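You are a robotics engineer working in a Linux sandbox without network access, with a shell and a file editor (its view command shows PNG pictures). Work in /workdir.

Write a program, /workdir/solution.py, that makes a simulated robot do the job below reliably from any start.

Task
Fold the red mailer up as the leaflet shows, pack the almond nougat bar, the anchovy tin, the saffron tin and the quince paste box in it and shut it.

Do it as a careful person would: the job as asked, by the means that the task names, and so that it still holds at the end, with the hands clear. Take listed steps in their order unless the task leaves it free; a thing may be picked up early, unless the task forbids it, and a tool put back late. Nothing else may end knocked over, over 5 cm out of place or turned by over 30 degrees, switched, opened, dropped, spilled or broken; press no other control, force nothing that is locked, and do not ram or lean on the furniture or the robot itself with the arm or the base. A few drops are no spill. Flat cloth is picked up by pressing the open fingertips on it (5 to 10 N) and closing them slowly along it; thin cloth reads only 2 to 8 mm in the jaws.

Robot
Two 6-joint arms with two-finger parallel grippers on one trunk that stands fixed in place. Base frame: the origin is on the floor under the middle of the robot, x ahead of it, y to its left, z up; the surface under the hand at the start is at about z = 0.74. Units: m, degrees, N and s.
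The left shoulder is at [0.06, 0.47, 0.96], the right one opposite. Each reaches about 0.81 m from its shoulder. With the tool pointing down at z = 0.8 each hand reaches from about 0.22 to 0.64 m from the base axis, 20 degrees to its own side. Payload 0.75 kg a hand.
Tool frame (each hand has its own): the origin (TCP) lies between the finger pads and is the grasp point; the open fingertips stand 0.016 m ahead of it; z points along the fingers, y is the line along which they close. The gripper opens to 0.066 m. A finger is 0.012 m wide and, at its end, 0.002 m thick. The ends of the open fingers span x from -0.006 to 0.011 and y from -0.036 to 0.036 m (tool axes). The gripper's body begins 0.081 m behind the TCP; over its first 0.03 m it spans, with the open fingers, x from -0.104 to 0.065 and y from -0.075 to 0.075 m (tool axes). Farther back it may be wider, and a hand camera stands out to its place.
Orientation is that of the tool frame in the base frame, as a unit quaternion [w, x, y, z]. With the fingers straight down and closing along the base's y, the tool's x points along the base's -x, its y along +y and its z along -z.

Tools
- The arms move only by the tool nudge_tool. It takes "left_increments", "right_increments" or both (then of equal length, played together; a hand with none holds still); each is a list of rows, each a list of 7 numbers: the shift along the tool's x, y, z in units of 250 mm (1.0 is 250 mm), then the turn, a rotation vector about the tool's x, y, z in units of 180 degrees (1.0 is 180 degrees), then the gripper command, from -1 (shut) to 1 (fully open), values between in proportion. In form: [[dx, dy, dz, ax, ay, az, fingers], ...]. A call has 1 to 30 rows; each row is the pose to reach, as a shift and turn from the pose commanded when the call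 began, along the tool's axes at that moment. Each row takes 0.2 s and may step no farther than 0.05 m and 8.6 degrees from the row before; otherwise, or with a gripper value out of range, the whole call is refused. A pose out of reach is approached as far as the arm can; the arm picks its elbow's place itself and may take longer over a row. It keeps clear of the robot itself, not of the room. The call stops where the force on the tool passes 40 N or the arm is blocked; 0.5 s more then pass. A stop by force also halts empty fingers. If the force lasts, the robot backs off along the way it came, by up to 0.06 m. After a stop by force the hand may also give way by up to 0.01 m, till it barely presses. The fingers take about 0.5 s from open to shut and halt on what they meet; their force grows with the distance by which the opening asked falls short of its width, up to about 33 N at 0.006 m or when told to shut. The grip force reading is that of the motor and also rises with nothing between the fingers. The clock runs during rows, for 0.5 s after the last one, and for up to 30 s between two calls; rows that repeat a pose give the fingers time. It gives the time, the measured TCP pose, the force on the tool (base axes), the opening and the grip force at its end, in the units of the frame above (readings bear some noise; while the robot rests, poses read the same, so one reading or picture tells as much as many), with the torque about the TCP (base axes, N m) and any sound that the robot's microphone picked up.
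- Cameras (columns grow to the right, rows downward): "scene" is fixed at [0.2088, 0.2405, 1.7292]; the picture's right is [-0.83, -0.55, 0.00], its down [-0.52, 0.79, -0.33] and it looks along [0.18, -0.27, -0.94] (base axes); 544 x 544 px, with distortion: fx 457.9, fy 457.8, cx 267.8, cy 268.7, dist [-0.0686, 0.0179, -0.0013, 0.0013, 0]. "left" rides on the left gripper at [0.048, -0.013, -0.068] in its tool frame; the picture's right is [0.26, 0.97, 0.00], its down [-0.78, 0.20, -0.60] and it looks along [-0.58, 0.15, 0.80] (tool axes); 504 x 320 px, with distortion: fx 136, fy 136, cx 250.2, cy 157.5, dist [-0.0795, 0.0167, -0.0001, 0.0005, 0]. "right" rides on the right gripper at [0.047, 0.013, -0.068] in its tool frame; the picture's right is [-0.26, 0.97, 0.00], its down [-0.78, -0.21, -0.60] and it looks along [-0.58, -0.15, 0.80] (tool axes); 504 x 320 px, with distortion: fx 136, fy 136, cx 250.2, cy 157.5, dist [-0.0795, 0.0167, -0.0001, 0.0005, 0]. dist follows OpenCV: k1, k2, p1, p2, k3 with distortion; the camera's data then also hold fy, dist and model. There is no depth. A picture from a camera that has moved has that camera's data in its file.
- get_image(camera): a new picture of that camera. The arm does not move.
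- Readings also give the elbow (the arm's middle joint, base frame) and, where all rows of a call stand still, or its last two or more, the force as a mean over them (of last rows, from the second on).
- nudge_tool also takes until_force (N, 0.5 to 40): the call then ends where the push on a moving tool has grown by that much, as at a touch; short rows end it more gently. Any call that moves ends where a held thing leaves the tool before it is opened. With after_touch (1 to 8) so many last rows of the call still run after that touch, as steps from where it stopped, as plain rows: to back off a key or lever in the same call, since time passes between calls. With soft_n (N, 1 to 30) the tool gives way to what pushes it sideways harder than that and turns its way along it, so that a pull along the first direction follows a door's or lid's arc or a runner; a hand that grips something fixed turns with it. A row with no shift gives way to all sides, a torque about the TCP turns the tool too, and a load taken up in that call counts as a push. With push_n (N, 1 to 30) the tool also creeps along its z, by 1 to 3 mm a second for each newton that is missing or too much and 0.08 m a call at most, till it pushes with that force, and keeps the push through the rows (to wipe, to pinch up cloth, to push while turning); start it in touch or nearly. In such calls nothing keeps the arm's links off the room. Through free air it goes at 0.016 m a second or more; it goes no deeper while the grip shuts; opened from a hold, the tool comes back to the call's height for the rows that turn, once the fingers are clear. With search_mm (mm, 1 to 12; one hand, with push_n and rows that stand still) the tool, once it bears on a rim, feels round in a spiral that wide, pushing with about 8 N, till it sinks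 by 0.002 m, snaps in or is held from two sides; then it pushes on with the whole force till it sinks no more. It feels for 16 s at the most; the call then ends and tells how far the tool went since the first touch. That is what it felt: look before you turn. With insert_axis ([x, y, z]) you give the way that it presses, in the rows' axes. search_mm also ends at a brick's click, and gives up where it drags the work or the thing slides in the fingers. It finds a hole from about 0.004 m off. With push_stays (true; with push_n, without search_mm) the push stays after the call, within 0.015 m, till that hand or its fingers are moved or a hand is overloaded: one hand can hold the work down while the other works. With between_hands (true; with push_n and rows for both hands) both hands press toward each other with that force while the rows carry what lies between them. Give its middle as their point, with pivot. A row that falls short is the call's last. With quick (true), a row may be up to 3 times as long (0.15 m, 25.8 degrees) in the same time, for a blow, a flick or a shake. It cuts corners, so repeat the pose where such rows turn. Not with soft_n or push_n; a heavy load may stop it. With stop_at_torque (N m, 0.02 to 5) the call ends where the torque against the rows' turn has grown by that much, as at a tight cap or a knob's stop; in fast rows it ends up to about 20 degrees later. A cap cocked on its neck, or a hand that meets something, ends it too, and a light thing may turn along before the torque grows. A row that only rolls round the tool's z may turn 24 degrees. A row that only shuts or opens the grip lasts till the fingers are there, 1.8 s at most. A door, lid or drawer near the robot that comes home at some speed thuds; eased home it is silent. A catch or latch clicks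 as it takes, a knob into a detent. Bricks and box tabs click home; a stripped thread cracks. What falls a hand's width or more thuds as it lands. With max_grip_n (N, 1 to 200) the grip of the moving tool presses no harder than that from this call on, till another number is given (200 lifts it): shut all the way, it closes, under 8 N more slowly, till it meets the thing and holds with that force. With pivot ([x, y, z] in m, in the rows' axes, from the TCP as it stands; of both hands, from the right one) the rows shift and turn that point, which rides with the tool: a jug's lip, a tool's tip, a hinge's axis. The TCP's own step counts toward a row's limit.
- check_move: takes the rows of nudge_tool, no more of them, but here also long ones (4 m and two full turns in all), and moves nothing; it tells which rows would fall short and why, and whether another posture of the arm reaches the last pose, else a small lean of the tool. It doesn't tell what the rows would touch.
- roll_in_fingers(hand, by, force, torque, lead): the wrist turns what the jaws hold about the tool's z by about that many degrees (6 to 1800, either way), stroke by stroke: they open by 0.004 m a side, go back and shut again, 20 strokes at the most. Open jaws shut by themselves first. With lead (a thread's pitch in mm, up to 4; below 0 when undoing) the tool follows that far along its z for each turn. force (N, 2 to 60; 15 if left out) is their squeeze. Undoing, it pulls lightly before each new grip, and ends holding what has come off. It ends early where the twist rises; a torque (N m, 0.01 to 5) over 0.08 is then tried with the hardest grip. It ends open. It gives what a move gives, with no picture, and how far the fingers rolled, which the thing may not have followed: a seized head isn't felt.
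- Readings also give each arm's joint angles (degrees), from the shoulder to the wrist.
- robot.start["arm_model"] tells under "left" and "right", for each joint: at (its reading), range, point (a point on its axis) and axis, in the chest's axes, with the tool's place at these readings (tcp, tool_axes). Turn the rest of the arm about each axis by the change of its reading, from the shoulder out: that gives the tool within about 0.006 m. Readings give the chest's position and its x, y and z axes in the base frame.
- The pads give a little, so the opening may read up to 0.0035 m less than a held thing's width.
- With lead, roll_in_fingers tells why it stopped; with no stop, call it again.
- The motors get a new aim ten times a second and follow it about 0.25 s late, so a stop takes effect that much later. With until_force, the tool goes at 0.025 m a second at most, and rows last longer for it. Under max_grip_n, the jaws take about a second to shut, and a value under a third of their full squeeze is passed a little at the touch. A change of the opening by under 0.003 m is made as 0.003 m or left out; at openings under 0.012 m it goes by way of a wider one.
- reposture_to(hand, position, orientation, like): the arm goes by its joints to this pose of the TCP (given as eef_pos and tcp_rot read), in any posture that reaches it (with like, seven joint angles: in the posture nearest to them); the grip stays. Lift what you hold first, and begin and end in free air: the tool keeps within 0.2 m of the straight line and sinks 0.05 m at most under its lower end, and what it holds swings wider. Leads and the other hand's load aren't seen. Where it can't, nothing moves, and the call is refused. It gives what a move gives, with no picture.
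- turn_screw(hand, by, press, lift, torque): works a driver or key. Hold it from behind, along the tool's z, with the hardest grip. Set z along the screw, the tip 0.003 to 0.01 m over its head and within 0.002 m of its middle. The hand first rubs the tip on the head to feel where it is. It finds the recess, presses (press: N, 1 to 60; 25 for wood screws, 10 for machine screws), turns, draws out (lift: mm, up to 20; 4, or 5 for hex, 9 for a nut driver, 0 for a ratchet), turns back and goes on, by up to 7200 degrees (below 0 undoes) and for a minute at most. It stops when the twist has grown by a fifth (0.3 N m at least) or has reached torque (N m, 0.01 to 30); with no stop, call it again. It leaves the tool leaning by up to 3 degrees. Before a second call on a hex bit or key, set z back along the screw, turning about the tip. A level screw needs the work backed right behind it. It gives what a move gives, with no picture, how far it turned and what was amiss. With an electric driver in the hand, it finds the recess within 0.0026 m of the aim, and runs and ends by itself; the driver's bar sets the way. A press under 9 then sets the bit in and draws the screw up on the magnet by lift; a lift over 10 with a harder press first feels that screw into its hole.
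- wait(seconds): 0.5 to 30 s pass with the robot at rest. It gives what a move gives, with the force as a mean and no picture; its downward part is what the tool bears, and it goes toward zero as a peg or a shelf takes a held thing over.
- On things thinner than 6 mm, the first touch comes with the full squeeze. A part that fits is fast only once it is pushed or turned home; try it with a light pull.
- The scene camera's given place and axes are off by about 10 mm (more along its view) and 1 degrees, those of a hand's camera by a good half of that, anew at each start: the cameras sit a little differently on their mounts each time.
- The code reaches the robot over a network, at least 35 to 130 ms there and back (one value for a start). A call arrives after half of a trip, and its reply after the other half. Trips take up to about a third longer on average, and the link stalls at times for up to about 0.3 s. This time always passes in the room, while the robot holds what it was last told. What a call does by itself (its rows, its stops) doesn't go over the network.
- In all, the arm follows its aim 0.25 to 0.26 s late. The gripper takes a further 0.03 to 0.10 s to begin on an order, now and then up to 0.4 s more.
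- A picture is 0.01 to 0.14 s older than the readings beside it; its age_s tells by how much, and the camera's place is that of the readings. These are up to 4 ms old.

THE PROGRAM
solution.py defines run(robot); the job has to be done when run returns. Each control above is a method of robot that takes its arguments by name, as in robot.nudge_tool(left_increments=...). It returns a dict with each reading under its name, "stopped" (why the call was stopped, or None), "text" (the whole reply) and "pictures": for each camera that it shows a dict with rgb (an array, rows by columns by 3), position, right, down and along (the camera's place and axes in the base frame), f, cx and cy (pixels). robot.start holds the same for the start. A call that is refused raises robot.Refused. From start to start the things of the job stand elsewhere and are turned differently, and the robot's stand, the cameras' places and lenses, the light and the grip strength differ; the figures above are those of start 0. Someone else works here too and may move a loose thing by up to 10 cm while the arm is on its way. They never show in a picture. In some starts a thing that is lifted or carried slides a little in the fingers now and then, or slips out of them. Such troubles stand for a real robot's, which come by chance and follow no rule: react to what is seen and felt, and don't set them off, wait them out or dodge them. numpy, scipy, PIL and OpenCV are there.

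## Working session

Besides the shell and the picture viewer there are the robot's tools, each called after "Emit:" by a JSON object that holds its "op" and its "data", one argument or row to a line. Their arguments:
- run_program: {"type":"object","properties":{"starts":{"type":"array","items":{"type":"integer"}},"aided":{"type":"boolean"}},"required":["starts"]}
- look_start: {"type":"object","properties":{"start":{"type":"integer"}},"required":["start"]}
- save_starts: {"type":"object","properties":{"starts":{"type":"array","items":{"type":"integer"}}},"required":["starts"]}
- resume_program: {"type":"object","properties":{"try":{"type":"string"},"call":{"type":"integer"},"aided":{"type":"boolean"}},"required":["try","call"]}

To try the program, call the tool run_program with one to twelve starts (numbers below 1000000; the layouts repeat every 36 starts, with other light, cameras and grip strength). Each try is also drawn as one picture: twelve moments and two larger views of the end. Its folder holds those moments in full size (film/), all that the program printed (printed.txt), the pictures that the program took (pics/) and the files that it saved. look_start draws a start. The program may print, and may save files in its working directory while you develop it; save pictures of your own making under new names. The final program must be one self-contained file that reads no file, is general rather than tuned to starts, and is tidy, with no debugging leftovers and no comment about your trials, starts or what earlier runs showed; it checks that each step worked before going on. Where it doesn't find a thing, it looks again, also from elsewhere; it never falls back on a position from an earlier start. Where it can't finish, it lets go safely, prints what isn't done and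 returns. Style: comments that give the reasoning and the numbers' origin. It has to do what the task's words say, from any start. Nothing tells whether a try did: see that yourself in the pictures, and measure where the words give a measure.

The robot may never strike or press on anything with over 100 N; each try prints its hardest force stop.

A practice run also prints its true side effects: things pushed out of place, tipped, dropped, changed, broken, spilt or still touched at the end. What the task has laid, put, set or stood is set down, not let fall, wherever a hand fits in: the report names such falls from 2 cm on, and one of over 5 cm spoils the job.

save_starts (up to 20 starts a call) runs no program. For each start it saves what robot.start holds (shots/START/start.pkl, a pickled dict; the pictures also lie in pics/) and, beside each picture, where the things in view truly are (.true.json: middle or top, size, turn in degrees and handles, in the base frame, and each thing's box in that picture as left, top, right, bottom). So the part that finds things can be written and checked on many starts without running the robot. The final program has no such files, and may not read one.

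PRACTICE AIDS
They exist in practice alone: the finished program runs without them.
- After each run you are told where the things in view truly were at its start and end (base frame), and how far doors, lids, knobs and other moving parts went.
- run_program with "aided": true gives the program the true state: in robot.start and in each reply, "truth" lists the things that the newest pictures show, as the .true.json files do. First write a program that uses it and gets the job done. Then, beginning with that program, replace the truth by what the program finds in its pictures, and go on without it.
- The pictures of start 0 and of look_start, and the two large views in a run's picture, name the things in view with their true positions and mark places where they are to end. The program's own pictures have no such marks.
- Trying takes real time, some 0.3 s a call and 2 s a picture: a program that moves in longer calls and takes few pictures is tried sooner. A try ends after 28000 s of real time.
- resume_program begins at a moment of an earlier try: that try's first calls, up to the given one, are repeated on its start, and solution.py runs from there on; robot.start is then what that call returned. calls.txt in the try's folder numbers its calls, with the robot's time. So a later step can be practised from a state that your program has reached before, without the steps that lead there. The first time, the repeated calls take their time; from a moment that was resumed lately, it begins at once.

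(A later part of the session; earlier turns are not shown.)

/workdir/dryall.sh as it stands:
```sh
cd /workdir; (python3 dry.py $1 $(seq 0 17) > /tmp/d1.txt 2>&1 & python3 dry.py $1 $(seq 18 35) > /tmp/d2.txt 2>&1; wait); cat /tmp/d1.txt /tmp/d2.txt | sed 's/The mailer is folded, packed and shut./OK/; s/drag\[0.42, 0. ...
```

```bash
cd /workdir; cat p/90_job.py; cat mk.py exp/all.py exp/drops.py; cat src/a2.py; cat dry.py
```

```text
# ---------------------------------------------------------------- the job

class Job(Packer):
    """Chooses the places and the order of the moves."""

    def __init__(self, robot):
        super().__init__(robot)
        self.creased = set()    # the wings and ears that were seen to stand square
        self.nearest = None     # the mailer's place for the lid's moves, once chosen

    def clear_of_tray(self, least, room):
        """The y, `least` or more, that leaves this much room to the tray."""
        return max(least, self.things["tray"].outline()[0][..., 1].max() + 0.012 + room)

    def working_place(self, side):
        """Where the mailer lies with that side toward the left hand: just far enough out for the wrist's
        range, because the hand comes near the leaflet at the far ear."""
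        if side == "left":
            return vec(0.405, self.clear_of_tray(0.17, 0.235), -3)
        return vec(0.405, self.clear_of_tray(0.10, 0.14), -181)

    def lid_place(self):
        """As near to the right arm as the tray allows; the open lid has to stay clear of a hand over the items."""
        if self.nearest is None:
            items = [thing for name, thing in self.things.items() if name != "tray"]
            for y in np.arange(0.055, 0.2, 0.005):
                mailer = Mailer(0.35, y, -5)
                if (all(self.things["tray"].distance(mailer.point(x, -100, 0)) > 0.014 for x in range(-60, 61, 20)) and
                        all(np.linalg.norm(item.foot - mailer.point(x, -87, 0)) > 0.1 for x in range(60, 151, 30) for item in items)):
                    break
            self.nearest = mailer.place
        return self.nearest

    def packing_place(self):
        """There, if the right hand reaches the floor from there. Otherwise, with room for an item between it and the tray."""
        near = self.lid_place()
        return near if near[1] < 0.105 else vec(0.365, self.clear_of_tray(0.24, 0.265), -5)

    def bring_to(self, place, slack=(0.013, 0.03, 6)):
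        """Drag the mailer to a place, unless it is near enough."""
        for _ in range(3):
            now = self.mailer.place
            if (np.abs(place - now) < slack).all():
                return
            # It is turned round where its flat flap clears the tray and the left wrist can follow.
            pivot = vec(0.41, self.clear_of_tray(0.17, 0.235) if len(self.locked) < 2 else self.clear_of_tray(0.15, 0.14))
            turn = place[2] - now[2]
            if abs(turn) < 60:
                self.drag(place)
            elif now[0] > 0.445 or now[1] < 0.06:
                self.drag(vec(*pivot, now[2]))
            else:
                self.drag(vec(*pivot, now[2] + np.sign(turn) * 10), vec(*pivot, place[2]), place)

    def raise_wall(self, wall):
        y, ear = self.working_place("left")[1], f"left {wall} ear"
        # The front ear is only within the wrist's range with the mailer far out and turned to the right.
        places = {"back": vec(0.42, y, -17), "front": vec(0.398, y, -7)}
        x, now, yaw = self.mailer.place
        if wall == "front" and self.mailer.folds[wall] < 60:
            self.bring_to(places["back"], (0.016, 0.04, 5.5))
        elif not (0.275 < min(x, x + 0.185 * sind(yaw)) and x < 0.43 and now < 0.34 and abs(yaw) < 20):
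            self.bring_to(vec(x.clip(0.3, 0.38), min(max(now, y), 0.3), 2), (0.016, 0.03, 5))
        self.hold_down()
        if self.mailer.folds[wall] < 10 and self.mailer.folds[ear] < 13:
            self.lift_ear(wall)
        if self.mailer.folds[wall] >= 10 or self.mailer.folds[ear] >= 13:
            self.fold_wall(wall, places[wall])

    def fold_in(self, panel):
        side = panel.split()[0]
        self.bring_to(self.lid_place(), (0.011, 0.012, 5)) if panel == "left wing" else self.bring_to(self.working_place(side))
        self.hold_down()
        self.crease(panel)
        # A wing that stands at 84 degrees or less lands on the rim.
        if self.mailer.folds[panel] > max(83, 90 - 2 * self.tries):
            self.creased.add(panel)

    def lock_side(self, side):
        angles = lambda: vec(*(self.mailer.folds[name] for name in self.flap(side, 0, 0, 0)))
        lifted = lambda: angles() @ (2, 1, 1) >= 7      # about the height of the flap's edge in mm
        curled = lambda: angles() @ (0, 1, 1) >= 36
        self.bring_to(self.working_place(side), (0.03, 0.04, 10))
        self.hold_down()
        if not lifted():
            self.lift_flap(side)
        if lifted() and not curled():
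            self.raise_flap(side)
        if curled():
            self.roll_flap(side)

    def fold_tuck_flap(self):
        self.bring_to(self.lid_place(), (0.016, 0.03, 8))
        self.hold_down()
        self.open_lid()

    def pack_in(self, name):
        self.bring_to(self.packing_place(), (0.016, 0.016, 8))
        self.pack(name)

    def close_up(self):
        self.bring_to(self.lid_place(), (0.02, 0.03, 8))
        self.shut_lid()

    def steps(self):
        """The steps in their order: what each is, whether it is done, and the move that does it."""
        folds, full = self.mailer.folds, len(self.packed) == len(STACK)
        for wall in WALLS:
            yield f"raising the {wall} wall", folds[wall] > 75, lambda: self.raise_wall(wall)
        for side in SIDES:
            for ear in (f"{side} {wall} ear" for wall in WALLS):
                # Once the flap stands, it covers the ears and pushes them the rest of the way.
                yield f"folding the {ear} in", folds[ear] > 78 or folds[side + " outer"] > 30, lambda: self.fold_in(ear)
            yield f"locking the {side} side", side in self.locked, lambda: self.lock_side(side)
        for wing in ("right wing", "left wing"):
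            yield f"folding the {wing} in", wing in self.creased, lambda: self.fold_in(wing)
        yield "folding the tuck flap in", full or folds["lid"] < -38 and folds["tuck"] > 65, self.fold_tuck_flap
        for name in self.stack:
            yield f"packing the {name}", name in self.packed, lambda: self.pack_in(name)
        yield "shutting the lid", folds["lid"] > 85, self.close_up

    def withdraw(self, arm):
        """Let go; draw the hand back along its fingers, up, and out to its side, in front of the lid."""
        p, R = self.where(arm)
        arm.aim, arm.way = arm.joints(self.reply), np.zeros(6)
        if p[2] > TABLE + 0.24 or not self.mailer:
            return
        # Among the items there is little room to open; a springy flap needs a lot, or it would be carried along.
        fingers = jaws(max(self.reply[arm.name + "_grip_width"] + 0.006, 0.02))
        wide = fingers if self.mailer.folds["tuck"] > 30 else 1
        for back in (0.06, 0.03, 0):
            away = p - R[:, 2] * back + Z * 0.02
            high = vec(*away[:2], max(away[2], TABLE + 0.14))
            if all(arm.reach(point, R, arm.aim) is not None for point in (away, high)):
                break
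        self.go(arm, [(p + Z * 0.002, R, fingers)] * 3, max_grip_n=200)
        self.go(arm, [((2 * p + away) / 3, R, (fingers + wide) / 2), (away, R, wide), (high, R, None)], step=0.012)
        out = self.mailer.axes @ Y * np.sign(cosd(self.mailer.place[2])) * SIDES[arm.name]
        ahead, across = (high - self.mailer.point(0, 0, 0)) @ np.column_stack([self.mailer.axes @ X, out])
        before = high - self.mailer.axes @ X * max(0, ahead) * (across < -0.1)
        aside = before + out * max(0, 0.18 - across)
        if arm.reach(aside, R, arm.aim) is not None:
            self.go(arm, [(before, R, None), (aside, R, None)], step=0.025, hold=0)

    def clear_hands(self):
        """Set down what is held, and take both hands away from the work."""
        press_again = lambda: self.go(self.right, [(None, None, None)])    # a stop has ended the right hand's push
        for move in (lambda: self.carrying and self.put_back(), lambda: self.holding is None or press_again(),
                     lambda: self.withdraw(self.left), lambda: self.withdraw(self.right), lambda: self.park(self.right)):
            self.attempt("clearing the hands", move)
        self.carrying = self.holding = None

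    def attempt(self, what, move):
        try:
            move()
            return True
        except (Failed, self.robot.Refused) as why:
            print(f"{what}: {why}")
            return False

    def recover(self):
        """After a failed move: free both hands and take stock of the mailer."""
        self.clear_hands()
        self.survey({name: 8 for name in self.mailer.folds}, 0.015)

    def work(self):
        """Do the first undone step, over and over. Returns what is left undone."""
        tried = []
        while step := next((step for step in self.steps() if not step[1]), None):
            what, _, move = step
            tried.append(what)
            self.tries = tried.count(what)
            if self.tries > 9:
                break
            if not (self.attempt(what, move) or any(self.attempt("finding the mailer", self.recover) for _ in range(3))):
                break
            self.note_locked()
        return [what for what, done, _ in self.steps() if not done]

    def finish(self):
        self.clear_hands()
        self.attempt("clearing the hands", lambda: self.park(self.left))


def run(robot):
    job = Job(robot)
    try:
        job.settle_in()
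        if not job.look_over_table("tray"):
            raise Failed("the tray wasn't found")
        undone = job.work()
    except (Failed, robot.Refused) as why:
        undone = [f"everything, because {why}"]
    job.finish()
    print("Not done: " + "; ".join(undone) if undone else "The mailer is folded, packed and shut.")
#!/usr/bin/env python3
"""mk.py exp/x.py [RUN CALL]...: dev solution = p/*.py + dev hooks + experiment;  mk.py final: p/*.py only"""
import sys,glob,pickle
src=''.join(open(f).read() for f in sorted(glob.glob('/workdir/p/*.py')))
def key(r,n):
    e=[x for x in pickle.load(open(f'/workdir/runs/{r}/log.pkl','rb')) if x['n']==int(n)][0]
    assert e.get('step') or e['state'],'no state'
    return r,n,{k:list(t['centre']) for k,t in e['T'].items() if 'centre' in t}
if sys.argv[1]!='final':
    src+='\n'+open('/workdir/src/dev.py').read()+'\nRESUME=%r\n'%([key(r,n) for r,n in zip(sys.argv[2::2],sys.argv[3::2])],)+open('/workdir/src/dev3.py').read()+open(sys.argv[1]).read()
compile(src,'solution.py','exec'); open('/workdir/solution.py','w').write(src); print('built',sys.argv[1:])
COUNT={}
def _limited(name):
    f=getattr(Job,name)
    def g(b,*a):
        k=(name,*a); COUNT[k]=COUNT.get(k,0)+1
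        if COUNT[k]>(7 if name=='pack_in' else 4) or b.robot.t>1500: say('RESULT limit',k,'t',b.robot.t); raise SystemExit
        return f(b,*a)
    setattr(Job,name,g)
for _n in('raise_wall','fold_in','lock_side','fold_tuck_flap','pack_in','close_up'): _limited(_n)
main=whole
exec(open('/workdir/exp/all.py').read())
DROP={}
_go=Mover.go
def _dropping(b,arm,path,**k):
    if not DROP:
        rnd=np.random.default_rng(int(abs(b.robot.start['truth'][0]['centre'][0])*1e3+abs(b.robot.start['truth'][0]['centre'][1])*1e4))
        for n in rnd.permutation(list(STACK))[:2]: DROP[n]=[int(rnd.choice([1,1,1,1,3,3,4])),rnd.uniform(.1,.9),0]
    if b.carrying and b.carrying[1].name in DROP:
        d=DROP[b.carrying[1].name]; d[2]+=1
        if d[2]-1==d[0]:
            th=b.carrying[1]; ps=[arm.pose(arm.aim)]+[x[:2] for x in path]; u=d[1]*(len(ps)-1); i=int(u); u-=i
            mid=ps[i][0]+(ps[i+1][0]-ps[i][0])*u, ps[i][1]@rotation(rotvec(ps[i][1].T@ps[i+1][1])*u)
            _go(b,arm,list(path[:i])+[(*mid,None)],**k); _go(b,arm,[(None,None,jaws(th.size[1]+.01))],hold=2)
            _go(b,arm,[(mid[0]+Z*.012,None,None)]); _go(b,arm,[(None,None,-1)],hold=3)
            b.robot.get_image(camera='scene'); t=b.robot.T[th.name]
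            say(f"  #{b.robot.n} DROP {th.name} leg {d[0]} {d[1]:.2f} from",mid[0].round(3),'to',t['centre'],t['yaw'],'tilt',t['tilt'])
            raise Failed('the held thing left the tool (injected)')
    return _go(b,arm,path,**k)
Mover.go=_dropping
import glob,pickle,os,sys,time,json
exec(''.join(open(f).read() for f in sorted(glob.glob('/workdir/p/*.py'))))
np.set_printoptions(precision=2, suppress=True, linewidth=170)
def LOG(run):
    if run=='.': run=sorted(os.listdir('/workdir/runs'))[-1]
    if not os.path.isdir('/workdir/runs/'+run): run=[r for r in sorted(os.listdir('/workdir/runs')) if r.startswith(run.split('_')[0]) and ('_' not in run or r.endswith('start'+run.split('_')[1]))][0]
    L=pickle.load(open(f'/workdir/runs/{run}/log.pkl','rb'))
    for e in L: e['run']=run
    return L
def PICS(e):
    if 'pics' in e: return e['pics']
    if e['at'] is None: return {}
    f=open(f"/workdir/runs/{e['run']}/pics.bin",'rb'); f.seek(e['at'])
    return {c:{**p,'rgb':cv2.imdecode(p['rgb'],1)} for c,p in pickle.load(f).items()}
def sv(n,im): cv2.imwrite(f'/workdir/v/{n}.png',np.ascontiguousarray(im[:,:,::-1]))
def grid(ims,n):
    h=max(i.shape[0] for i in ims); w=max(i.shape[1] for i in ims)
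    ims=[np.pad(i,((0,h-i.shape[0]),(0,w-i.shape[1]),(0,0))) for i in ims]
    while len(ims)%n: ims.append(ims[0]*0)
    return np.vstack([np.hstack(ims[i:i+n]) for i in range(0,len(ims),n)])
def overlay(v,m,k=1.5,txt=''):
    im=cv2.resize(v.rgb,None,fx=k,fy=k,interpolation=cv2.INTER_CUBIC)
    o,f,off,P,g=v.match(m,2)
    for u,ok in zip(v.project(P),f&(abs(off)<1.5)): cv2.circle(im,tuple(((u+.5)*k-.5).round().astype(int)),1,(0,255,0) if ok else (0,0,255),-1)
    cv2.putText(im,txt,(4,16),0,.55,(255,255,0),2); return im
exec(open('/workdir/src/dev3.py').read().split('def _snapping')[0])
def state(L,n):
    e=[x for x in L if x['n']<=n and x['state']][-1]; b=Job.__new__(Job); b.left,b.right=Arm.__new__(Arm),Arm.__new__(Arm); dev_load(b,pickle.loads(e['state']))
    b.reply=[x['r'] for x in L if x['n']<=n and 'left_eef_pos' in x['r']][-1]; return b
def views(L,*ns):
    out=[]
    for n in ns:
        e=[x for x in L if x['n']==n][0]; b=state(L,n); pics=PICS(e); c=list(pics)[0]
        class Rb:
            def get_image(s,camera): return dict(pictures=pics)
        b.robot=Rb(); out.append(b.view(getattr(b,c,None) if c!='scene' else None))
    return out
def tfolds(L,n):
    T=[x for x in L if x['n']==n][0]['T']; m=T['red mailer']
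    return Mailer(*m['centre'][:2],m['yaw']+90).copy(**{k:T['red mailer '+v]['now'] for k,v in TN.items() if 'red mailer '+v in T})
def fs(m): return f'{m.place.round(3).tolist()} '+', '.join(f'{short(k)} {v:.0f}' for k,v in m.folds.items() if abs(v)>1.5)
exec(open('/workdir/src/col.py').read())
def TT(n):
    T={}
    for c in('scene','left','right'):
        for t in json.load(open(f'/workdir/shots/{n}/pics/000_{c}.true.json'))['things']: T[t['name']]=t
    return T
INAMES=['almond nougat bar','anchovy tin','quince paste box','saffron tin']
def rect(c,yaw,a,b): 
    R=about(Z,yaw)[:2,:2]; return np.array([vec(*c[:2])+R@(vec(i*a,j*b)/2) for i,j in((1,1),(-1,1),(-1,-1),(1,-1))])
def draw(v,things,txt):
    im=(v.rgb*(0.6+0.4*v.free[...,None])).astype(np.uint8)
    for t in things:
        for s in t.outline()[0]: cv2.polylines(im,[(v.project(s+Z*t.size[2])*16).round().astype(np.int32)],False,(0,255,0),1,shift=4)
    cv2.putText(im,txt,(4,16),0,.55,(255,255,0),2); return im
def DS(path='/tmp/D.pkl'):
    D=pickle.load(open(path,'rb'))
    def mk(c,d): o=c.__new__(c); o.__dict__.update(d); return o
    for d in D: d['views']=[mk(View,v) for v in d['views']]; d['truth']=mk(Mailer,d['truth']); d['nominal']=mk(Mailer,d['nominal'])
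    return D
#!/usr/bin/env python3
"""dry.py [-g|-w] START...: run the p/*.py program on a kinematic stand-in (catches reach errors and typos); -g prints all clearances, -w only the worrying ones"""
import sys,pickle,json,os,glob,types,numpy as np
S=types.ModuleType('S'); src=''.join(open(f).read() for f in sorted(glob.glob('/workdir/p/*.py'))); open('/tmp/drysol.py','w').write(src); exec(compile(src,'/tmp/drysol.py','exec'),S.__dict__)
W='-w' in sys.argv; G='-g' in sys.argv or W; args=[a for a in sys.argv[1:] if a[0]!='-']
S.pickle=pickle; S.short=lambda n:''.join(w[0] for w in n.split()).upper() if ' ' in n else n
exec(open('/workdir/src/col.py').read(),S.__dict__)
TRAYS=pickle.load(open('/workdir/src/trays.pkl','rb'))
class Fake:
    class Refused(Exception): pass
    def __init__(s,n):
        s.start=pickle.load(open(f'/workdir/shots/{n}/start.pkl','rb')); s.T=T={}; s.n=n
        for c in('scene','left','right'):
            for t in json.load(open(f'/workdir/shots/{n}/pics/000_{c}.true.json'))['things']: T[t['name']]=t
        s.things={k:S.Thing(k,S.vec(*v[:2],.744 if k!='tray' else .74),v[2],1.) for k,v in TRAYS[n].items()}
        s.r=dict(s.start); s.r['stopped']=None; s.r['text']=''; s.r['heard']='click'; s.A={h:S.Arm(s.start,h) for h in('left','right')}; s.t=0; s.worst={}; s.calls=0; s.pics=0
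    def put(s,h,p,R,q=None,f=1):
        a=s.A[h]; q=a.solve(p,R,a.aim if q is None else q); a.aim=q; a.commanded=(p,R); a.fingers=f
        s.r=dict(s.r); s.r[h+'_eef_pos']=list(p); s.r[h+'_tcp_rot']=S.to_quat(R); s.r[h+'_joint angles']=list(np.insert(np.degrees(q),2,0)); s.r['time']=s.t
        if G and p[2]<1.05 and s.b.mailer:
            for w in S.gaps(s.b.mailer,p,R,f,hand=1 if h=='left' else -1,limit=5).split():
                k,v=w.split(':'); s.worst[k]=min(s.worst.get(k,99),int(v))
            if p[2]<.86 and S.minx(p,R,f)<.19: s.worst['minx']=min(s.worst.get('minx',9),S.minx(p,R,f))
            if abs(q[4])<.12: s.worst['J5']=min(s.worst.get('J5',99),round(abs(np.degrees(q[4]))))
            if q[2]<.47: s.worst['J3']=min(s.worst.get('J3',99),round(np.degrees(q[2])))
            o=s.A['left' if h=='right' else 'right']; P=lambda p,R,f,k:np.vstack(list(S.parts(f,k).values()))[::7]*S.MM@R.T+p
            if np.linalg.norm(o.commanded[0]-p)<.35:
                from scipy.spatial import cKDTree
                d=cKDTree(P(p,R,f,1 if h=='left' else -1)).query(P(*o.commanded,o.fingers,1 if h!='left' else -1))[0].min()*1e3
                if d<25: s.worst['hands']=min(s.worst.get('hands',99),round(d))
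    def tell(s,h):
        fr=sys._getframe(); names=[]; trav=False
        while fr: 
            if fr.f_code.co_filename.endswith('drysol.py'):
                trav|=fr.f_code.co_name=='travel'
                if fr.f_code.co_name not in('g','go','play','run','main','travel','swing','turn_wrist_over','take_over','<lambda>','work'): names.append(f'{fr.f_code.co_name}:{fr.f_lineno}')
            fr=fr.f_back
        w={k:v for k,v in s.worst.items() if not(k[0]=='f' and 'table' in k and not trav)}
        if W and not trav: w={k:v for k,v in w.items() if k[:2] not in('f+','f-') and (k in('minx','J5','J3','hands') or v<-1)}
        if W and (sys._getframe(2).f_code.co_name=='play') and any('drag' in x or 'open_lid' in x or 'let_up' in x or 'press' in x for x in names[:2]) and not trav: w={k:v for k,v in w.items() if '/' not in k or 'table' in k}
        if G and (w or not W): print(' ','T' if trav else ' ',names[:2][::-1],h,np.degrees(s.A[h.strip('*')].aim).round().astype(int).tolist(),' '.join(f'{k}:{v}' for k,v in w.items()))
        s.worst={}
    def nudge_tool(s,**k):
        s.calls+=1
        for h in s.A:
            rows=k.get(h+'_increments')
            if rows:
                p,R=s.A[h].commanded; assert len(rows)<=30
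                for r in rows: r=np.array(r); s.put(h,p+R@r[:3]*.25,R@S.rotation(r[3:6]*np.pi),f=r[6])
                n=len(rows); s.r[h+'_grip_width']=max(.002,.033*(r[6]+1)); s.tell(h)
        s.t+=.2*n+.6; return s.r
    def reposture_to(s,hand,position,orientation,like=None):
        s.t+=2; s.calls+=1; s.put(hand,np.array(position),S.from_quat(orientation),np.radians(like)[S.JOINTS],s.A[hand].fingers); s.tell('*'+hand); return s.r
    def get_image(s,camera): s.pics+=1; return dict(pictures={camera:s.start['pictures'][camera]})
    def wait(s,seconds): s.t+=seconds; return s.r
def search(name,views,middle,half,taken=()):
    t=f.things[name]
    return S.Thing(name,t.foot if half>.1 else middle,t.yaw if half>.1 else sys._getframe(1).f_locals.get('thing',sys._getframe(1).f_locals.get('spot')).yaw,1.)
S.search_plane=search; S.refine=lambda t,v:t; S.Job.check_grip=lambda b,a,t:None
S.Job.view=lambda b,arm=None:setattr(f,'pics',f.pics+1)
def look(b,arms,*a,**k): b.agreement=1; b.expect(); f.pics+=len(arms)
S.Job.look=look
def traced(name):
    g=getattr(S.Job,name)
    def h(b,*a,**k):
        if name in('drag','slide'): f.extra.append(name+str(a[-1].round(2).tolist() if name=='drag' else a[0][:3]))
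        if '-g' in sys.argv: print(name,a)
        return g(b,*a,**k)
    setattr(S.Job,name,h)
for k in('drag','slide','crease','fold_wall','raise_flap','roll_flap','pack','open_lid','shut_lid','recover'): traced(k)
_pg=S.Job.plan
def plan(b,t):
    r=_pg(b,t)
    if r and sys._getframe(1).f_code.co_name=='pack': f.extra.append(f"{t.name[:3]}:{r[0].name[0]}{np.degrees(np.arccos(-r[1][1][2,2])):.0f}/{t.yaw-r[2](t.name).yaw:.0f}")
    return r
S.Job.plan=plan
os.chdir('/tmp')
for n in args:
    f=Fake(int(n)); m=f.T['red mailer']; f.extra=[]
    S.Job.settle_in=lambda b:(setattr(f,'b',b),setattr(b,"mailer",S.Mailer(*m["centre"][:2],m["yaw"]+90)),b.park(b.left,b.right))
    print('start',n,m['centre'][:2],m['yaw']+90,end=' '); S.run(f); print('   t',round(f.t),'calls',f.calls,'pics',f.pics,*f.extra)
```

```bash
cd /workdir; export OMP_NUM_THREADS=1; sed -i 's/S.Job.check_grip=lambda b,a,t:None/S.Job.holds=lambda b,a,t:True/' dry.py; time bash dryall.sh
```

```text
0 [0.35, 0.148] 10.0 OK    t 787  drag[0.4, 0.1, -181.0] drag[0.35, 0.06, -5.0] alm:r4/-18 anc:r4/-18 saf:r0/72 qui:r12/72 
1 [0.35, 0.197] -10.0 OK    t 788  drag[0.4, 0.1, -181.0] drag[0.35, 0.06, -5.0] alm:r4/-12 anc:r4/-12 saf:r0/78 qui:r12/-102 
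2 [0.304, 0.177] -8.0 OK    t 784  drag[0.4, 0.1, -181.0] drag[0.35, 0.06, -5.0] alm:r4/-38 anc:r4/-38 saf:r0/52 qui:r12/52 
3 [0.293, 0.052] 10.0 OK    t 794  drag[0.4, 0.1, -181.0] drag[0.35, 0.06, -5.0] alm:r4/76 anc:r4/76 saf:r0/-14 qui:r12/-14 
4 [0.296, 0.181] 8.0 OK    t 785  drag[0.4, 0.1, -181.0] drag[0.35, 0.08, -5.0] alm:r12/46 anc:r12/46 saf:r4/-44 qui:r20/-44 
5 [0.344, 0.061] 10.0 OK    t 794  drag[0.4, 0.1, -181.0] drag[0.35, 0.06, -5.0] alm:r4/-10 anc:r4/-10 saf:r0/80 qui:r12/80 
6 [0.29, 0.251] 10.0 OK    t 907  drag[0.4, 0.18, -181.0] drag[0.35, 0.15, -5.0] drag[0.36, 0.31, -5.0] alm:l0/-62 anc:r20/-62 anc:l0/0 saf:r20/28 saf:l0/0 qui:r20/28 qui:l0/0 drag[0.35, 0.15, -5.0] 
7 [0.253, 0.152] -1.0 OK    t 823  drag[0.3, 0.17, 2.0] drag[0.4, 0.1, -181.0] drag[0.35, 0.06, -5.0] anc:r4/6 saf:r0/-84 qui:r12/-84 slidealm alm:r4/6 
8 [0.314, 0.217] -2.0 OK    t 788  drag[0.4, 0.1, -181.0] drag[0.35, 0.06, -5.0] alm:r9/-143 anc:r4/37 saf:r0/-53 qui:r12/-53 
9 [0.349, 0.161] -12.0 OK    t 788  drag[0.4, 0.1, -181.0] drag[0.35, 0.06, -5.0] alm:r4/7 anc:r4/7 saf:r0/-83 qui:r12/-83 
10 [0.341, 0.226] 5.0 OK    t 803  drag[0.4, 0.16, -181.0] drag[0.35, 0.09, -5.0] anc:r12/35 saf:r4/-55 qui:r24/-55 slidealm alm:r12/35 
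11 [0.299, 0.164] 7.0 OK    t 787  drag[0.4, 0.1, -181.0] drag[0.35, 0.06, -5.0] alm:r4/32 anc:r4/32 saf:r0/-58 qui:r12/-58 
12 [0.252, 0.15] 2.0 OK    t 809  drag[0.3, 0.17, 2.0] drag[0.4, 0.1, -181.0] drag[0.35, 0.06, -5.0] alm:r4/-27 anc:r4/-27 saf:r0/-117 qui:r12/63 
13 [0.406, 0.235] 8.0 OK    t 790  drag[0.4, 0.12, -181.0] drag[0.35, 0.09, -5.0] alm:r16/70 anc:r16/70 saf:r4/-20 qui:r24/-20 
14 [0.292, 0.162] -12.0 OK    t 806  drag[0.3, 0.17, 2.0] drag[0.4, 0.1, -181.0] drag[0.35, 0.06, -5.0] alm:r4/-75 anc:r4/-75 saf:r0/15 qui:r12/15 
15 [0.398, 0.219] -5.0 OK    t 807  drag[0.4, 0.1, -181.0] drag[0.35, 0.06, -5.0] anc:r4/35 saf:r0/-55 qui:r12/-55 slidealm alm:r6/35 
16 [0.344, 0.172] 15.0 OK    t 791  drag[0.4, 0.1, -181.0] drag[0.35, 0.06, -5.0] alm:r4/82 anc:r4/82 saf:r0/-8 qui:r12/-8 
17 [0.345, 0.259] -1.0 OK    t 789  drag[0.4, 0.1, -181.0] drag[0.35, 0.06, -5.0] alm:r4/1 anc:r4/1 saf:r0/-89 qui:r12/-89 
18 [0.303, 0.322] 2.0 OK    t 905  drag[0.4, 0.2, -181.0] drag[0.35, 0.16, -5.0] drag[0.36, 0.33, -5.0] anc:r28/49 anc:l0/0 saf:r28/-41 saf:l0/0 qui:r28/-41 qui:l0/0 alm:l28/49 drag[0.35, 0.16, -5.0] 
19 [0.347, 0.118] -4.0 OK    t 790  drag[0.4, 0.1, -181.0] drag[0.35, 0.06, -5.0] alm:r4/30 anc:r4/30 saf:r0/-60 qui:r12/-60 
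20 [0.342, 0.151] 15.0 OK    t 792  drag[0.4, 0.1, -181.0] drag[0.35, 0.06, -5.0] alm:r4/-83 anc:r4/-83 saf:r0/7 qui:r12/7 
21 [0.29, 0.141] -13.0 OK    t 806  drag[0.3, 0.17, 2.0] drag[0.4, 0.1, -181.0] drag[0.35, 0.06, -5.0] alm:r4/-67 anc:r4/-67 saf:r0/23 qui:r12/23 
22 [0.302, 0.229] -7.0 OK    t 789  drag[0.4, 0.12, -181.0] drag[0.35, 0.09, -5.0] alm:r12/5 anc:r12/5 saf:r4/-85 qui:r24/-85 
23 [0.304, 0.226] -1.0 OK    t 787  drag[0.4, 0.1, -181.0] drag[0.35, 0.06, -5.0] alm:r4/6 anc:r4/6 saf:r0/-84 qui:r12/-84 
24 [0.247, 0.242] 10.0 OK    t 809  drag[0.3, 0.24, 2.0] drag[0.4, 0.1, -181.0] drag[0.35, 0.06, -5.0] alm:r4/-3 anc:r4/-3 saf:r0/87 qui:r12/87 
25 [0.262, 0.141] 4.0 OK    t 825  drag[0.3, 0.17, 2.0] drag[0.4, 0.1, -181.0] drag[0.35, 0.06, -5.0] alm:r4/85 anc:r4/85 saf:r0/-5 slidequi qui:r16/-5 
26 [0.303, 0.205] -3.0 OK    t 786  drag[0.4, 0.1, -181.0] drag[0.35, 0.06, -5.0] alm:r4/10 anc:r4/10 saf:r0/-80 qui:r12/-80 
27 [0.251, 0.144] 12.0 OK    t 826  drag[0.3, 0.17, 2.0] drag[0.4, 0.1, -181.0] drag[0.35, 0.06, -5.0] alm:r4/83 anc:r4/83 slidesaf saf:r8/-7 qui:r12/-7 
28 [0.361, 0.202] -3.0 OK    t 787  drag[0.4, 0.1, -181.0] drag[0.35, 0.06, -5.0] alm:r4/23 anc:r4/23 saf:r0/-67 qui:r12/-67 
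29 [0.297, 0.303] -12.0 OK    t 901  drag[0.3, 0.3, 2.0] drag[0.4, 0.18, -181.0] drag[0.35, 0.14, -5.0] drag[0.36, 0.3, -5.0] alm:r20/-72 alm:l0/0 anc:r20/-72 anc:l0/0 saf:l12/18 qui:l4/18 drag[0.35, 0.14, -5.0] 
30 [0.359, 0.191] 6.0 OK    t 789  drag[0.4, 0.12, -181.0] drag[0.35, 0.06, -5.0] anc:r4/58 saf:r0/-32 qui:r12/-32 alm:r8/58 
31 [0.41, 0.284] 1.0 OK    t 911  drag[0.4, 0.16, -181.0] drag[0.35, 0.14, -5.0] drag[0.36, 0.29, -5.0] alm:r16/-21 alm:l0/0 anc:r16/-21 anc:l0/0 saf:l16/69 qui:r16/69 qui:l0/0 drag[0.35, 0.14, -5.0] 
32 [0.405, 0.19] 9.0 OK    t 790  drag[0.4, 0.1, -181.0] drag[0.35, 0.06, -5.0] alm:r4/70 anc:r4/70 saf:r0/-20 qui:r12/-20 
33 [0.3, 0.201] 1.0 OK    t 785  drag[0.4, 0.11, -181.0] drag[0.35, 0.08, -5.0] alm:r12/-73 anc:r12/-73 saf:r4/17 qui:r20/17 
34 [0.302, 0.18] 9.0 OK    t 785  drag[0.4, 0.1, -181.0] drag[0.35, 0.06, -5.0] alm:r8/29 anc:r8/29 saf:r0/-61 qui:r16/-61 
35 [0.391, 0.304] 1.0 OK    t 790  drag[0.4, 0.1, -181.0] drag[0.35, 0.08, -5.0] alm:r12/-12 anc:r12/-12 saf:r4/78 qui:r20/78
real	1m57.654s
user	3m44.427s
sys	0m0.611s
```

```bash
cd /workdir; cat p/50_view.py p/60_watch.py
```

```text
# ---------------------------------------------------------------- seeing the mailer

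class View:
    """A picture and the pose of its camera (R: columns right, down, along; eye: its place)."""

    def __init__(self, picture):
        self.rgb = picture["rgb"]
        self.R = squared_up(np.column_stack([picture["right"], picture["down"], picture["along"]]))
        self.eye = np.array(picture["position"], float)
        self.lens = np.array([[picture["f"], 0, picture["cx"]], [0, picture["fy"], picture["cy"]], [0, 0, 1]])
        self.dist = np.array(picture["dist"], float)
        colour = cv2.GaussianBlur(self.rgb.astype(np.float32), (0, 0), 0.6) + 6
        r, g, b = np.moveaxis(colour, -1, 0)
        # Wood, greys and white have green halfway between red and blue; the board has far less.
        red = 3 * (r - 2 * g + b) / (r + g + b)
        bright = colour.max(-1)
        board = red[(red > 0.3) & (bright > 70)]
        self.red = np.clip(red / (np.median(board) if len(board) > 200 else 0.6), 0, 1)
        self.dark = ((bright < 48) & (r - g < 18)) | ((bright < 85) & (self.red < 0.6) & (r - b < 0.25 * r))   # the grippers
        grey = np.ptp(colour, axis=-1) < 0.12 * bright                                                         # the arms
        # An upright face is half as bright as one that looks up.
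        self.light = np.clip(2 * r / np.percentile(np.append(r[self.red > 0.8], 200), 95) - 1, -0.3, 1)
        votes = np.where(self.dark | grey, -0.05, np.clip(2 * self.red - 1, -1, 1))
        votes = np.dstack([votes, np.maximum(votes, 0) * np.clip(self.light - 0.5, -0.5, 0.5)]).astype(np.float32)
        self.votes = cv2.resize(votes, None, fx=0.5, fy=0.5, interpolation=cv2.INTER_AREA)
        self.votes /= max(np.maximum(self.votes[..., 0], 0).sum(), 1500)
        self.lab = cv2.cvtColor(colour / 261, cv2.COLOR_RGB2Lab)
        self.lab_layers = cv2.split(self.lab)
        self.free = np.pad(np.ones(np.array(red.shape) - 6, np.float32), 3)     # where the hand's own fingers aren't

    def mask_fingers(self, p, R, opening):
        """Mark the two wedges that the fingers of the camera's own hand cover."""
        for side in (1, -1):
            corners = np.array([(10, 0, 18), (10, 4, 18), (-4, -1, 18), (14, 16, 0), (-12, -1, 0)]) * vec(1, side, 1) * MM
            *tip, outer, inner = self.project(p + (corners + Y * side * opening / 2) @ R.T)
            wedge = np.array([*tip, tip[1] + 40 * (outer - tip[1]), tip[2] + 40 * (inner - tip[2])])
            cv2.fillConvexPoly(self.free, cv2.convexHull(np.round(wedge).astype(np.int32)), 0)

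    def project(self, points):
        local = (points - self.eye) @ self.R
        x, y = np.moveaxis(local[..., :2] / np.maximum(local[..., 2:], 1e-3), -1, 0)
        k1, k2, p1, p2, _ = self.dist
        r2 = x * x + y * y
        radial = 1 + k1 * r2 + k2 * r2 * r2
        bent = np.stack([x * radial + 2 * p1 * x * y + p2 * (r2 + 2 * x * x),
                         y * radial + 2 * p2 * x * y + p1 * (r2 + 2 * y * y)], -1)
        return bent * self.lens.diagonal()[:2] + self.lens[:2, 2]

    def rays(self, pixels):
        flat = cv2.undistortPointsIter(pixels.reshape(-1, 1, 2).astype(float), self.lens, self.dist, None, None,
                                       (cv2.TERM_CRITERIA_COUNT, 12, 0)).reshape(pixels.shape)
        rays = np.concatenate([flat, np.ones_like(flat[..., :1])], -1) @ self.R.T
        return rays / np.linalg.norm(rays, axis=-1, keepdims=True)

    def inside(self, pixels, margin=0):
        return ((pixels >= margin) & (pixels <= vec(*self.red.shape[::-1]) - 1 - margin)).all(-1)

    def sample(self, image, pixels):
        return ndimage.map_coordinates(np.asarray(image, np.float32), [pixels[..., 1], pixels[..., 0]], order=1, mode="nearest")

    def shift(self, twist):
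        self.eye, self.R = self.eye + twist[:3], rotation(twist[3:]) @ self.R

    def overlap(self, corners):
        """How much red, less other things, lies within the outlines of these panels, and how well
        their light and shade agree; in units of the red in view."""
        drawing = np.zeros_like(self.votes)
        local = (corners - self.eye) @ self.R
        # The lens model holds only within the picture, so far-off corners are drawn in to its border.
        local[:, 2] = np.maximum(local[:, 2], np.linalg.norm(local[:, :2], axis=1) / 2.6)
        pixels = np.round(((self.project(local @ self.R.T + self.eye) + 0.5) / 2 - 0.5) * 16).astype(np.int32)
        middles = np.add.reduceat(corners, CORNER_STARTS) / np.bincount(CORNER_OWNERS)[:, None]
        normals = np.cross(corners[CORNER_STARTS] - middles, corners[CORNER_STARTS + 1] - middles)
        up = normals[:, 2] / np.linalg.norm(normals, axis=1) * np.sign(((self.eye - middles) * normals).sum(1))
        outlines, lights = np.split(pixels, CORNER_STARTS[1:]), 2 * lit(up) - 1
        for i in np.argsort(-np.linalg.norm(middles - self.eye, axis=1)):
            cv2.fillPoly(drawing, [outlines[i]], (1, float(lights[i])), shift=4)
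        return float(np.vdot(drawing, self.votes))

    def match(self, mailer, reach):
        """Look for the mailer's edges up to `reach` pixels from where the model has them.

        Across each edge the model's profile of redness is slid along the picture's. Gives, for
        the edges that should show, their panel, whether they were found, by how many pixels
        they are off, their place, and how their picture moves as that place does."""
        turns, shifts = mailer.frames()[:2]
        points = np.einsum("nij,nj->ni", turns[EDGE_OWNERS], EDGE_POINTS) + shifts[EDGE_OWNERS]
        pixels = self.project(points)
        keep = self.inside(pixels, 4) & ((points - self.eye) @ self.R[:, 2] > 0.02)
        points, pixels, owners = points[keep], pixels[keep], EDGE_OWNERS[keep]
        if not keep.any():
            return owners, np.zeros(0, bool), np.zeros(0), points, points
        moves = np.stack([self.project(points + axis * 1e-4) - pixels for axis in (X, Y, Z)], -1) / 1e-4
        along = np.einsum("nij,njk,nk->ni", moves, turns[owners], EDGE_DIRECTIONS[keep])
        across = along[:, ::-1] * vec(1, -1) / (np.linalg.norm(along, axis=1, keepdims=True) + 1e-9)
        line = lambda half: pixels[:, None] + across[:, None] * np.arange(-half, half + 0.01, 0.25)[:, None]
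        red, light, depth = mailer.cast(self.eye, self.rays(line(4.5)))
        open_view = depth[:, 16:21].max(1) > np.linalg.norm(points - self.eye, axis=1) - 6 * MM
        profile, shade = (ndimage.gaussian_filter1d(part, 3.6, axis=1, mode="nearest") for part in (red, light))
        slide = lambda image: np.lib.stride_tricks.sliding_window_view(self.sample(image, line(4.5 + reach)), 37, axis=1)
        # Where there is board on both sides, the step from light to shade counts too. Its size varies with the lamps.
        stepped = np.isfinite(depth).all(1) & (np.abs(shade[:, 0] - shade[:, -1]) > 0.4)
        shade, seen = (shade - shade.mean(1, keepdims=True))[:, None], slide(self.light)
        seen = seen - seen.mean(-1, keepdims=True)
        gain = ((seen * shade).mean(-1) / (shade.var(-1) + 1e-6)).clip(0.5, 1.6)
        cost = ((slide(self.red) - profile[:, None]) ** 2).mean(-1) + stepped[:, None] * ((seen / gain[..., None] - shade) ** 2).mean(-1)
        cost /= profile.var(1, keepdims=True) + stepped[:, None] * shade.var(-1) + 0.004
        offsets = np.linspace(-reach, reach, cost.shape[1])
        hidden = slide(self.dark | (self.free == 0)).mean(-1) > 0.12
        best = (cost + hidden * 9 + 0.15 * (offsets / reach) ** 2).argmin(1).clip(1, len(offsets) - 2)
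        before, least, after = (cost[np.arange(len(best)), best + i] for i in (-1, 0, 1))
        off = offsets[best] + (0.125 * (before - after) / np.maximum(before - 2 * least + after, 1e-6)).clip(-0.25, 0.25)
        found = (least < 0.55) & (least <= np.minimum(before, after) + 0.01) & ~hidden[np.arange(len(best)), best]
        shows = open_view & (stepped | (np.ptp(profile, axis=1) > 0.45)) & (found | ~hidden[:, len(offsets) // 2])
        return [part[shows] for part in (owners, found, off, points, np.einsum("ni,nij->nj", across, moves))]


def fit_outline(mailer, views, place_spread, fold_spreads):
    """Coarse fit: try steps of shrinking size, and keep those that lay the model over more red."""
    spreads = np.r_[place_spread, list(fold_spreads.values())]
    start = np.r_[mailer.place, [mailer.folds[name] for name in fold_spreads]]

    def score(x):
        values = start + x * spreads
        mailer.place = values[:3]
        mailer.folds.update(zip(fold_spreads, values[3:]))
        corners = mailer.corners()
        return sum(view.overlap(corners) for view in views) - 0.002 * x @ x

    x, random = np.zeros(len(start)), np.random.default_rng(0)
    best = score(x)
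    for size in np.geomspace(1, 0.08, 10):
        for step in np.vstack([np.eye(len(x)), random.normal(size=(len(x), len(x))) / np.sqrt(len(x))]) * size:
            for sign in (1, -1):
                while (tried := score(x + sign * step)) > best:
                    x, best = x + sign * step, tried
    return score(x)


def fit(mailer, views, place_spread, fold_spreads, reaches=(8, 5, 3, 2)):
    """Move the model and the cameras so that its edges meet those in the pictures.

    place_spread (m, m, degrees), fold_spreads (degrees by crease) and each view's `spread`
    (m, radians) say how far each may be off beforehand. Returns, by panel, how many edge
    points should show and how many were met, and the information matrix of the unknowns."""
    free = [NAMES.index(name) for name in fold_spreads]
    spreads = np.r_[place_spread, list(fold_spreads.values()), np.concatenate([np.repeat(v.spread, 3) for v in views])]
    moved = np.zeros(len(spreads))
    for reach in reaches:
        _, _, pivots, axes = mailer.frames()
        rows, misses, shown, met = [], [], np.zeros(len(NAMES)), np.zeros(len(NAMES))
        for i, view in enumerate(views):
            owners, found, off, points, gains = view.match(mailer, reach)
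            np.add.at(shown, owners, 1)
            np.add.at(met, owners[found & (np.abs(off) < 1.5)], 1)
            owners, off, points, gains = owners[found], off[found], points[found], gains[found]
            J = np.zeros((len(off), len(spreads)))
            J[:, :2] = gains[:, :2]
            for column, crease in enumerate([0] + free, 2):
                J[:, column] = (np.cross(axes[crease], points - pivots[crease]) * gains).sum(1) \
                    * CARRIES[owners, crease] * np.pi / 180
            first = 3 + len(free) + 6 * i
            J[:, first:first + 6] = -np.c_[gains, np.cross(points - view.eye, gains)]
            rows.append(J * spreads)
            misses.append(off)
        J, miss, step = np.vstack(rows), np.concatenate(misses), np.zeros(len(spreads))
        for scale in np.geomspace(reach, max(0.5, reach / 6), 8):
            # Neighbouring points err together, so each counts as no better than a pixel.
            weights = 1 / (1 + ((miss - J @ step) / scale) ** 2) ** 2 / max(1, reach / 3) ** 2
            information = J.T @ (J * weights[:, None]) + np.eye(len(spreads))
            step = np.linalg.solve(information, J.T @ (miss * weights) - moved)
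        moved += step
        step = step * spreads
        mailer.place += step[:3]
        for name, change in zip(fold_spreads, step[3:]):
            mailer.folds[name] += change
        for view, twist in zip(views, step[3 + len(free):].reshape(-1, 6)):
            view.shift(twist)
    return shown, met, information / np.outer(spreads + 1e-12, spreads + 1e-12)


class Fit:
    """The mailer's model fitted to some pictures, and how well they bear it out."""

    def __init__(self, mailer, views, folds, moved):
        self.mailer, views = mailer.copy(), [copy.copy(view) for view in views]
        overlap = fit_outline(self.mailer, views, (moved, moved, moved * 400), folds)
        shown, met, _ = fit(self.mailer, views, (0.004, 0.004, 2), {name: max(3, spread / 2) for name, spread in folds.items()},
                            (9, 6, 4, 2, 2))
        # The share of edges found is about 0.75 for a panel that is where the model has it, and 0.25 otherwise.
        self.agreement = met.sum() / max(shown.sum(), 60)
        self.support = dict(zip(NAMES, met / np.maximum(shown, 12)))
        self.score = met.sum() - shown.sum() / 2 + 500 * overlap


def search_around(mailer, views):
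    """A copy of the model at the place within 14 cm and 60 degrees where it covers the most red."""
    corners = (mailer.corners() - mailer.point(0, 0, 0)) @ mailer.axes
    shifts = np.arange(-7, 8) * 0.02

    def covered(place):
        moved = corners @ about(Z, place[2]).T + vec(*place[:2], TABLE)
        return sum(view.overlap(moved) for view in views)

    found = mailer.copy()
    found.place = max((mailer.place + vec(x, y, yaw) for x in shifts for y in shifts for yaw in range(-60, 61, 15)), key=covered)
    return found


class Watcher(Mover):
    """Keeps track of the mailer, and learns the arms' and cameras' errors from pictures of it."""

    def __init__(self, robot):
        super().__init__(robot)
        self.mailer = None
        self.fixed = set()      # the creases that locked tabs hold at known angles
        self.outcomes = []      # the angles that the move under way can leave, whether it works or not
        self.agreement = 0.0    # the share of the model's edges that the last pictures showed
        self.scene = None       # place and axes of the scene camera, once fitted

    def view(self, arm=None):
        """A new picture from a hand, or from the scene camera."""
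        name = arm.name if arm else "scene"
        view = View(self.robot.get_image(camera=name)["pictures"][name])
        if arm:
            view.eye, view.R = arm.camera(arm.joints(self.reply))
            view.mask_fingers(*self.where(arm), self.reply[name + "_grip_width"])
        elif self.scene:
            view.eye, view.R = self.scene
        view.spread = (0.0007, 0.003) if arm else (0.001, 0.002)
        return view

    def park(self, *arms):
        """Hands high and to their own sides, where they hide little."""
        places = {arm: vec(0.30, np.sign(arm.shoulder[1]) * 0.42, 1.0) for arm in arms}
        self.travel({arm: (p, arm.natural(p, 0), 1) for arm, p in places.items()})

    def find_blank(self, views):
        """Rough place of the flat blank: slide its shape over the red seen on the table's plane."""
        cell = 0.005
        xs, ys = np.arange(0, 0.85, cell), np.arange(-0.5, 0.75, cell)
        plane = np.stack([*np.meshgrid(xs, ys, indexing="ij"), np.full((len(xs), len(ys)), TABLE)], -1)
        votes = np.zeros(plane.shape[:2], np.float32)
        for view in views:
            pixels = view.project(plane)
            seen = view.inside(pixels) & ((plane - view.eye) @ view.R[:, 2] > 0.05)
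            votes += seen * (1 - view.sample(view.dark, pixels)) * (view.sample(view.red, pixels) - 0.3)
        span = np.arange(-60, 61) * cell
        around = np.stack([*np.meshgrid(span, span, indexing="ij"), np.zeros((121, 121))], -1)
        best = 0, None
        for yaw in range(-45, 46, 3):
            shape = (panel_at(around @ about(Z, yaw)) >= 0).astype(np.float32)
            score = cv2.filter2D(votes, -1, shape * 2 - cv2.dilate(shape, np.ones((9, 9))), borderType=cv2.BORDER_CONSTANT)
            i, j = np.unravel_index(score.argmax(), score.shape)
            best = max(best, (score[i, j] / shape.sum(), Mailer(xs[i], ys[j], yaw)), key=lambda pair: pair[0])
        return best[1] if best[0] > 0.2 else None

    def calibrate(self):
        """Picture the flat blank from varied postures, and fit each arm's errors to what is seen."""
        # Each shot: place over the blank (m), and the tool's tilt, roll and lean (degrees).
        shots = {self.left: [(-0.02, 0, 0.20, 0, -40, 0), (-0.02, 0.10, 0.12, 10, 0, 20), (0, -0.08, 0.12, 20, -70, 0),
                             (0, 0, 0.14, 10, -90, -30), (0.03, 0.16, 0.10, -10, 10, -35), (0.06, 0.08, 0.11, -20, 90, 0),
                             (0.04, 0.10, 0.10, 0, 130, 25), (0, 0, 0.07, 0, 0, 0)],
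                 self.right: [(0, -0.20, 0.20, 15, 0, 0), (0, -0.22, 0.12, 15, -120, 0), (0.03, -0.20, 0.10, 10, -40, 25),
                              (0.04, -0.25, 0.15, 5, 20, -25), (0.04, -0.16, 0.12, 20, 80, 0), (0, -0.14, 0.13, 25, 150, 0),
                              (0, -0.10, 0.08, 20, 0, 0)]}
        seen = []
        for arm, poses in shots.items():
            for x, y, z, tilt, roll, lean in poses:
                p = vec(max(self.mailer.place[0] + x, 0.3), self.mailer.place[1] + y, TABLE + z)
                self.travel({arm: (*self.reachable(arm, p, tilt, roll, lean), 1)})
                view = self.view(arm)
                rough = sum(shot[0] is arm for shot in seen) < 3
                view.spread = (0.02, 0.06) if rough else (0.008, 0.025)
                shown, met, information = fit(self.mailer, [view], (0, 0, 0), {}, (22, 15) * rough + (12, 9, 5, 3, 2, 2))
                if met.sum() > max(80, 0.45 * shown.sum()):
                    spread = np.linalg.inv(information[3:, 3:]) + np.diag([0.0005 ** 2] * 3 + [0.0015 ** 2] * 3)
                    seen.append((arm, arm.joints(self.reply), view, np.linalg.cholesky(np.linalg.inv(spread)).T))
                    # A shot that the others don't bear out has matched the wrong edges.
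                    while (misfits := self.fit_errors(seen)).max() > 4 and len(seen) > 1:
                        del seen[misfits.argmax()]
            self.park(arm)
        return all(sum(shot[0] is arm for shot in seen) >= 5 for arm in shots)

    def fit_errors(self, seen):
        """Fit the arms' errors and the blank's place to the camera poses found. Returns each shot's misfit (about 1 at best)."""
        arms, middle = (self.left, self.right), self.mailer.point(0, 0, 0)
        # Joints read up to some degrees wrong, and the cameras sit up to a centimetre off.
        spreads = np.r_[0.02, 0.02, 0.05, np.tile(np.repeat([0.02, 0.04, 0.002, 0.005, 0.008, 0.012], [3, 3, 3, 2, 3, 3]), 2)]

        def moved(view, x):
            turn = rotation(Z * x[2])
            return middle + vec(*x[:2], 0) + turn @ (view.eye - middle), turn @ view.R

        def misses(x):
            parts = [x / spreads]
            for arm, q, view, weights in seen:
                (eye, R), (true_eye, true_R) = arm.camera(q, x[3:].reshape(2, -1)[arms.index(arm)]), moved(view, x)
                parts.append(weights @ np.r_[eye - true_eye, rotvec(R @ true_R.T)])
            return np.concatenate(parts)

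        x = np.r_[0, 0, 0, self.left.errors, self.right.errors]
        for _ in range(2):
            miss = misses(x)
            J = np.column_stack([misses(x + step) - miss for step in np.eye(len(x)) * 1e-4]) / 1e-4
            x = x - np.linalg.lstsq(J, miss, rcond=None)[0]
        misfits = np.mean(misses(x)[len(x):].reshape(-1, 6) ** 2, axis=1)
        self.left.errors, self.right.errors = x[3:].reshape(2, -1)
        self.mailer.place += vec(*x[:2], np.degrees(x[2]))
        for _, _, view, _ in seen:
            view.eye, view.R = moved(view, x)
        return misfits

    @staticmethod
    def reachable(arm, p, tilt, roll=0.0, lean=0.0):
        """A pose to look from: at p with the natural orientation, but tilted further or nearer if it has to be."""
        for nearer in np.arange(0, 0.2, 0.02):
            at = p + unit((arm.shoulder - p) * vec(1, 1, 0)) * nearer
            for more in range(0, 41, 4):
                R = arm.natural(at, tilt + more, roll, lean)
                if arm.within_reach(at - Z * 0.01, R) and arm.within_reach(at, R):
                    return at, R
        raise Failed(f"the {arm.name} hand can't reach {p.round(3)}")

    def settle_in(self):
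        """Find the blank and calibrate on it; again if it has been moved meanwhile."""
        views = [View(self.robot.start["pictures"][name]) for name in ("scene", "left", "right")]
        for _ in range(3):
            self.mailer = self.find_blank(views)
            self.park(self.right) if self.mailer else self.park(self.left, self.right)
            if self.mailer and self.calibrate():
                # The scene camera's pose is fitted to its pictures from before and after: they agree unless the blank has moved.
                pair = views[0], self.view()
                for view in pair:
                    view.spread = 0.012, 0.018
                    fit(self.mailer, [view], (0, 0, 0), {}, (14, 8, 5, 3, 2, 2))
                if np.abs(np.subtract(*(view.project(self.mailer.corners()) for view in pair))).mean() < 1.5:
                    self.scene = view.eye, view.R
                    return
            self.left.errors, self.right.errors = np.zeros((2, 17))
            views = [self.view(), self.view(self.left), self.view(self.right)]
        raise Failed("the flat mailer wasn't found")

    def expect(self, *outcomes):
        """Note the angles that a move can leave: first if it works, then if it doesn't."""
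        self.outcomes = outcomes

    def look(self, arms, folds=None, moved=0.005, anywhere=False):
        """Update the mailer from new pictures (None among `arms` is the scene camera).

        `folds` and `moved` tell how far creases (degrees) and the place (m) may be from the model's.
        Unless the pictures bear the model out, the move's other outcomes are tried too, and with
        `anywhere`, so are other places."""
        views = [self.view(arm) for arm in arms]
        loose = {name: 3 for name, angle in self.mailer.folds.items() if abs(angle) > 3}
        spreads = {name: spread for name, spread in {**loose, **(folds or {})}.items() if name not in self.fixed}

        def explained(mailer, moved):
            fits = [Fit(mailer, views, spreads, moved)]
            if any(fits[0].support[name] < 0.6 for state in self.outcomes for name in state if "rim" not in name):
                fits += [Fit(other, views, spreads, moved) for state in self.outcomes
                         if (other := mailer.copy(**state)).folds != mailer.folds]
            return max(fits, key=lambda one: one.score)

        best = explained(self.mailer, moved)
        if anywhere and best.agreement < 0.55:
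            best = max(best, explained(search_around(self.mailer, views), 0.015), key=lambda one: one.score)
        self.agreement = best.agreement
        if best.agreement < 0.35 and not anywhere:
            raise Failed("the mailer isn't where it was")
        self.mailer = best.mailer
        if best.agreement > 0.5:
            self.expect()
```

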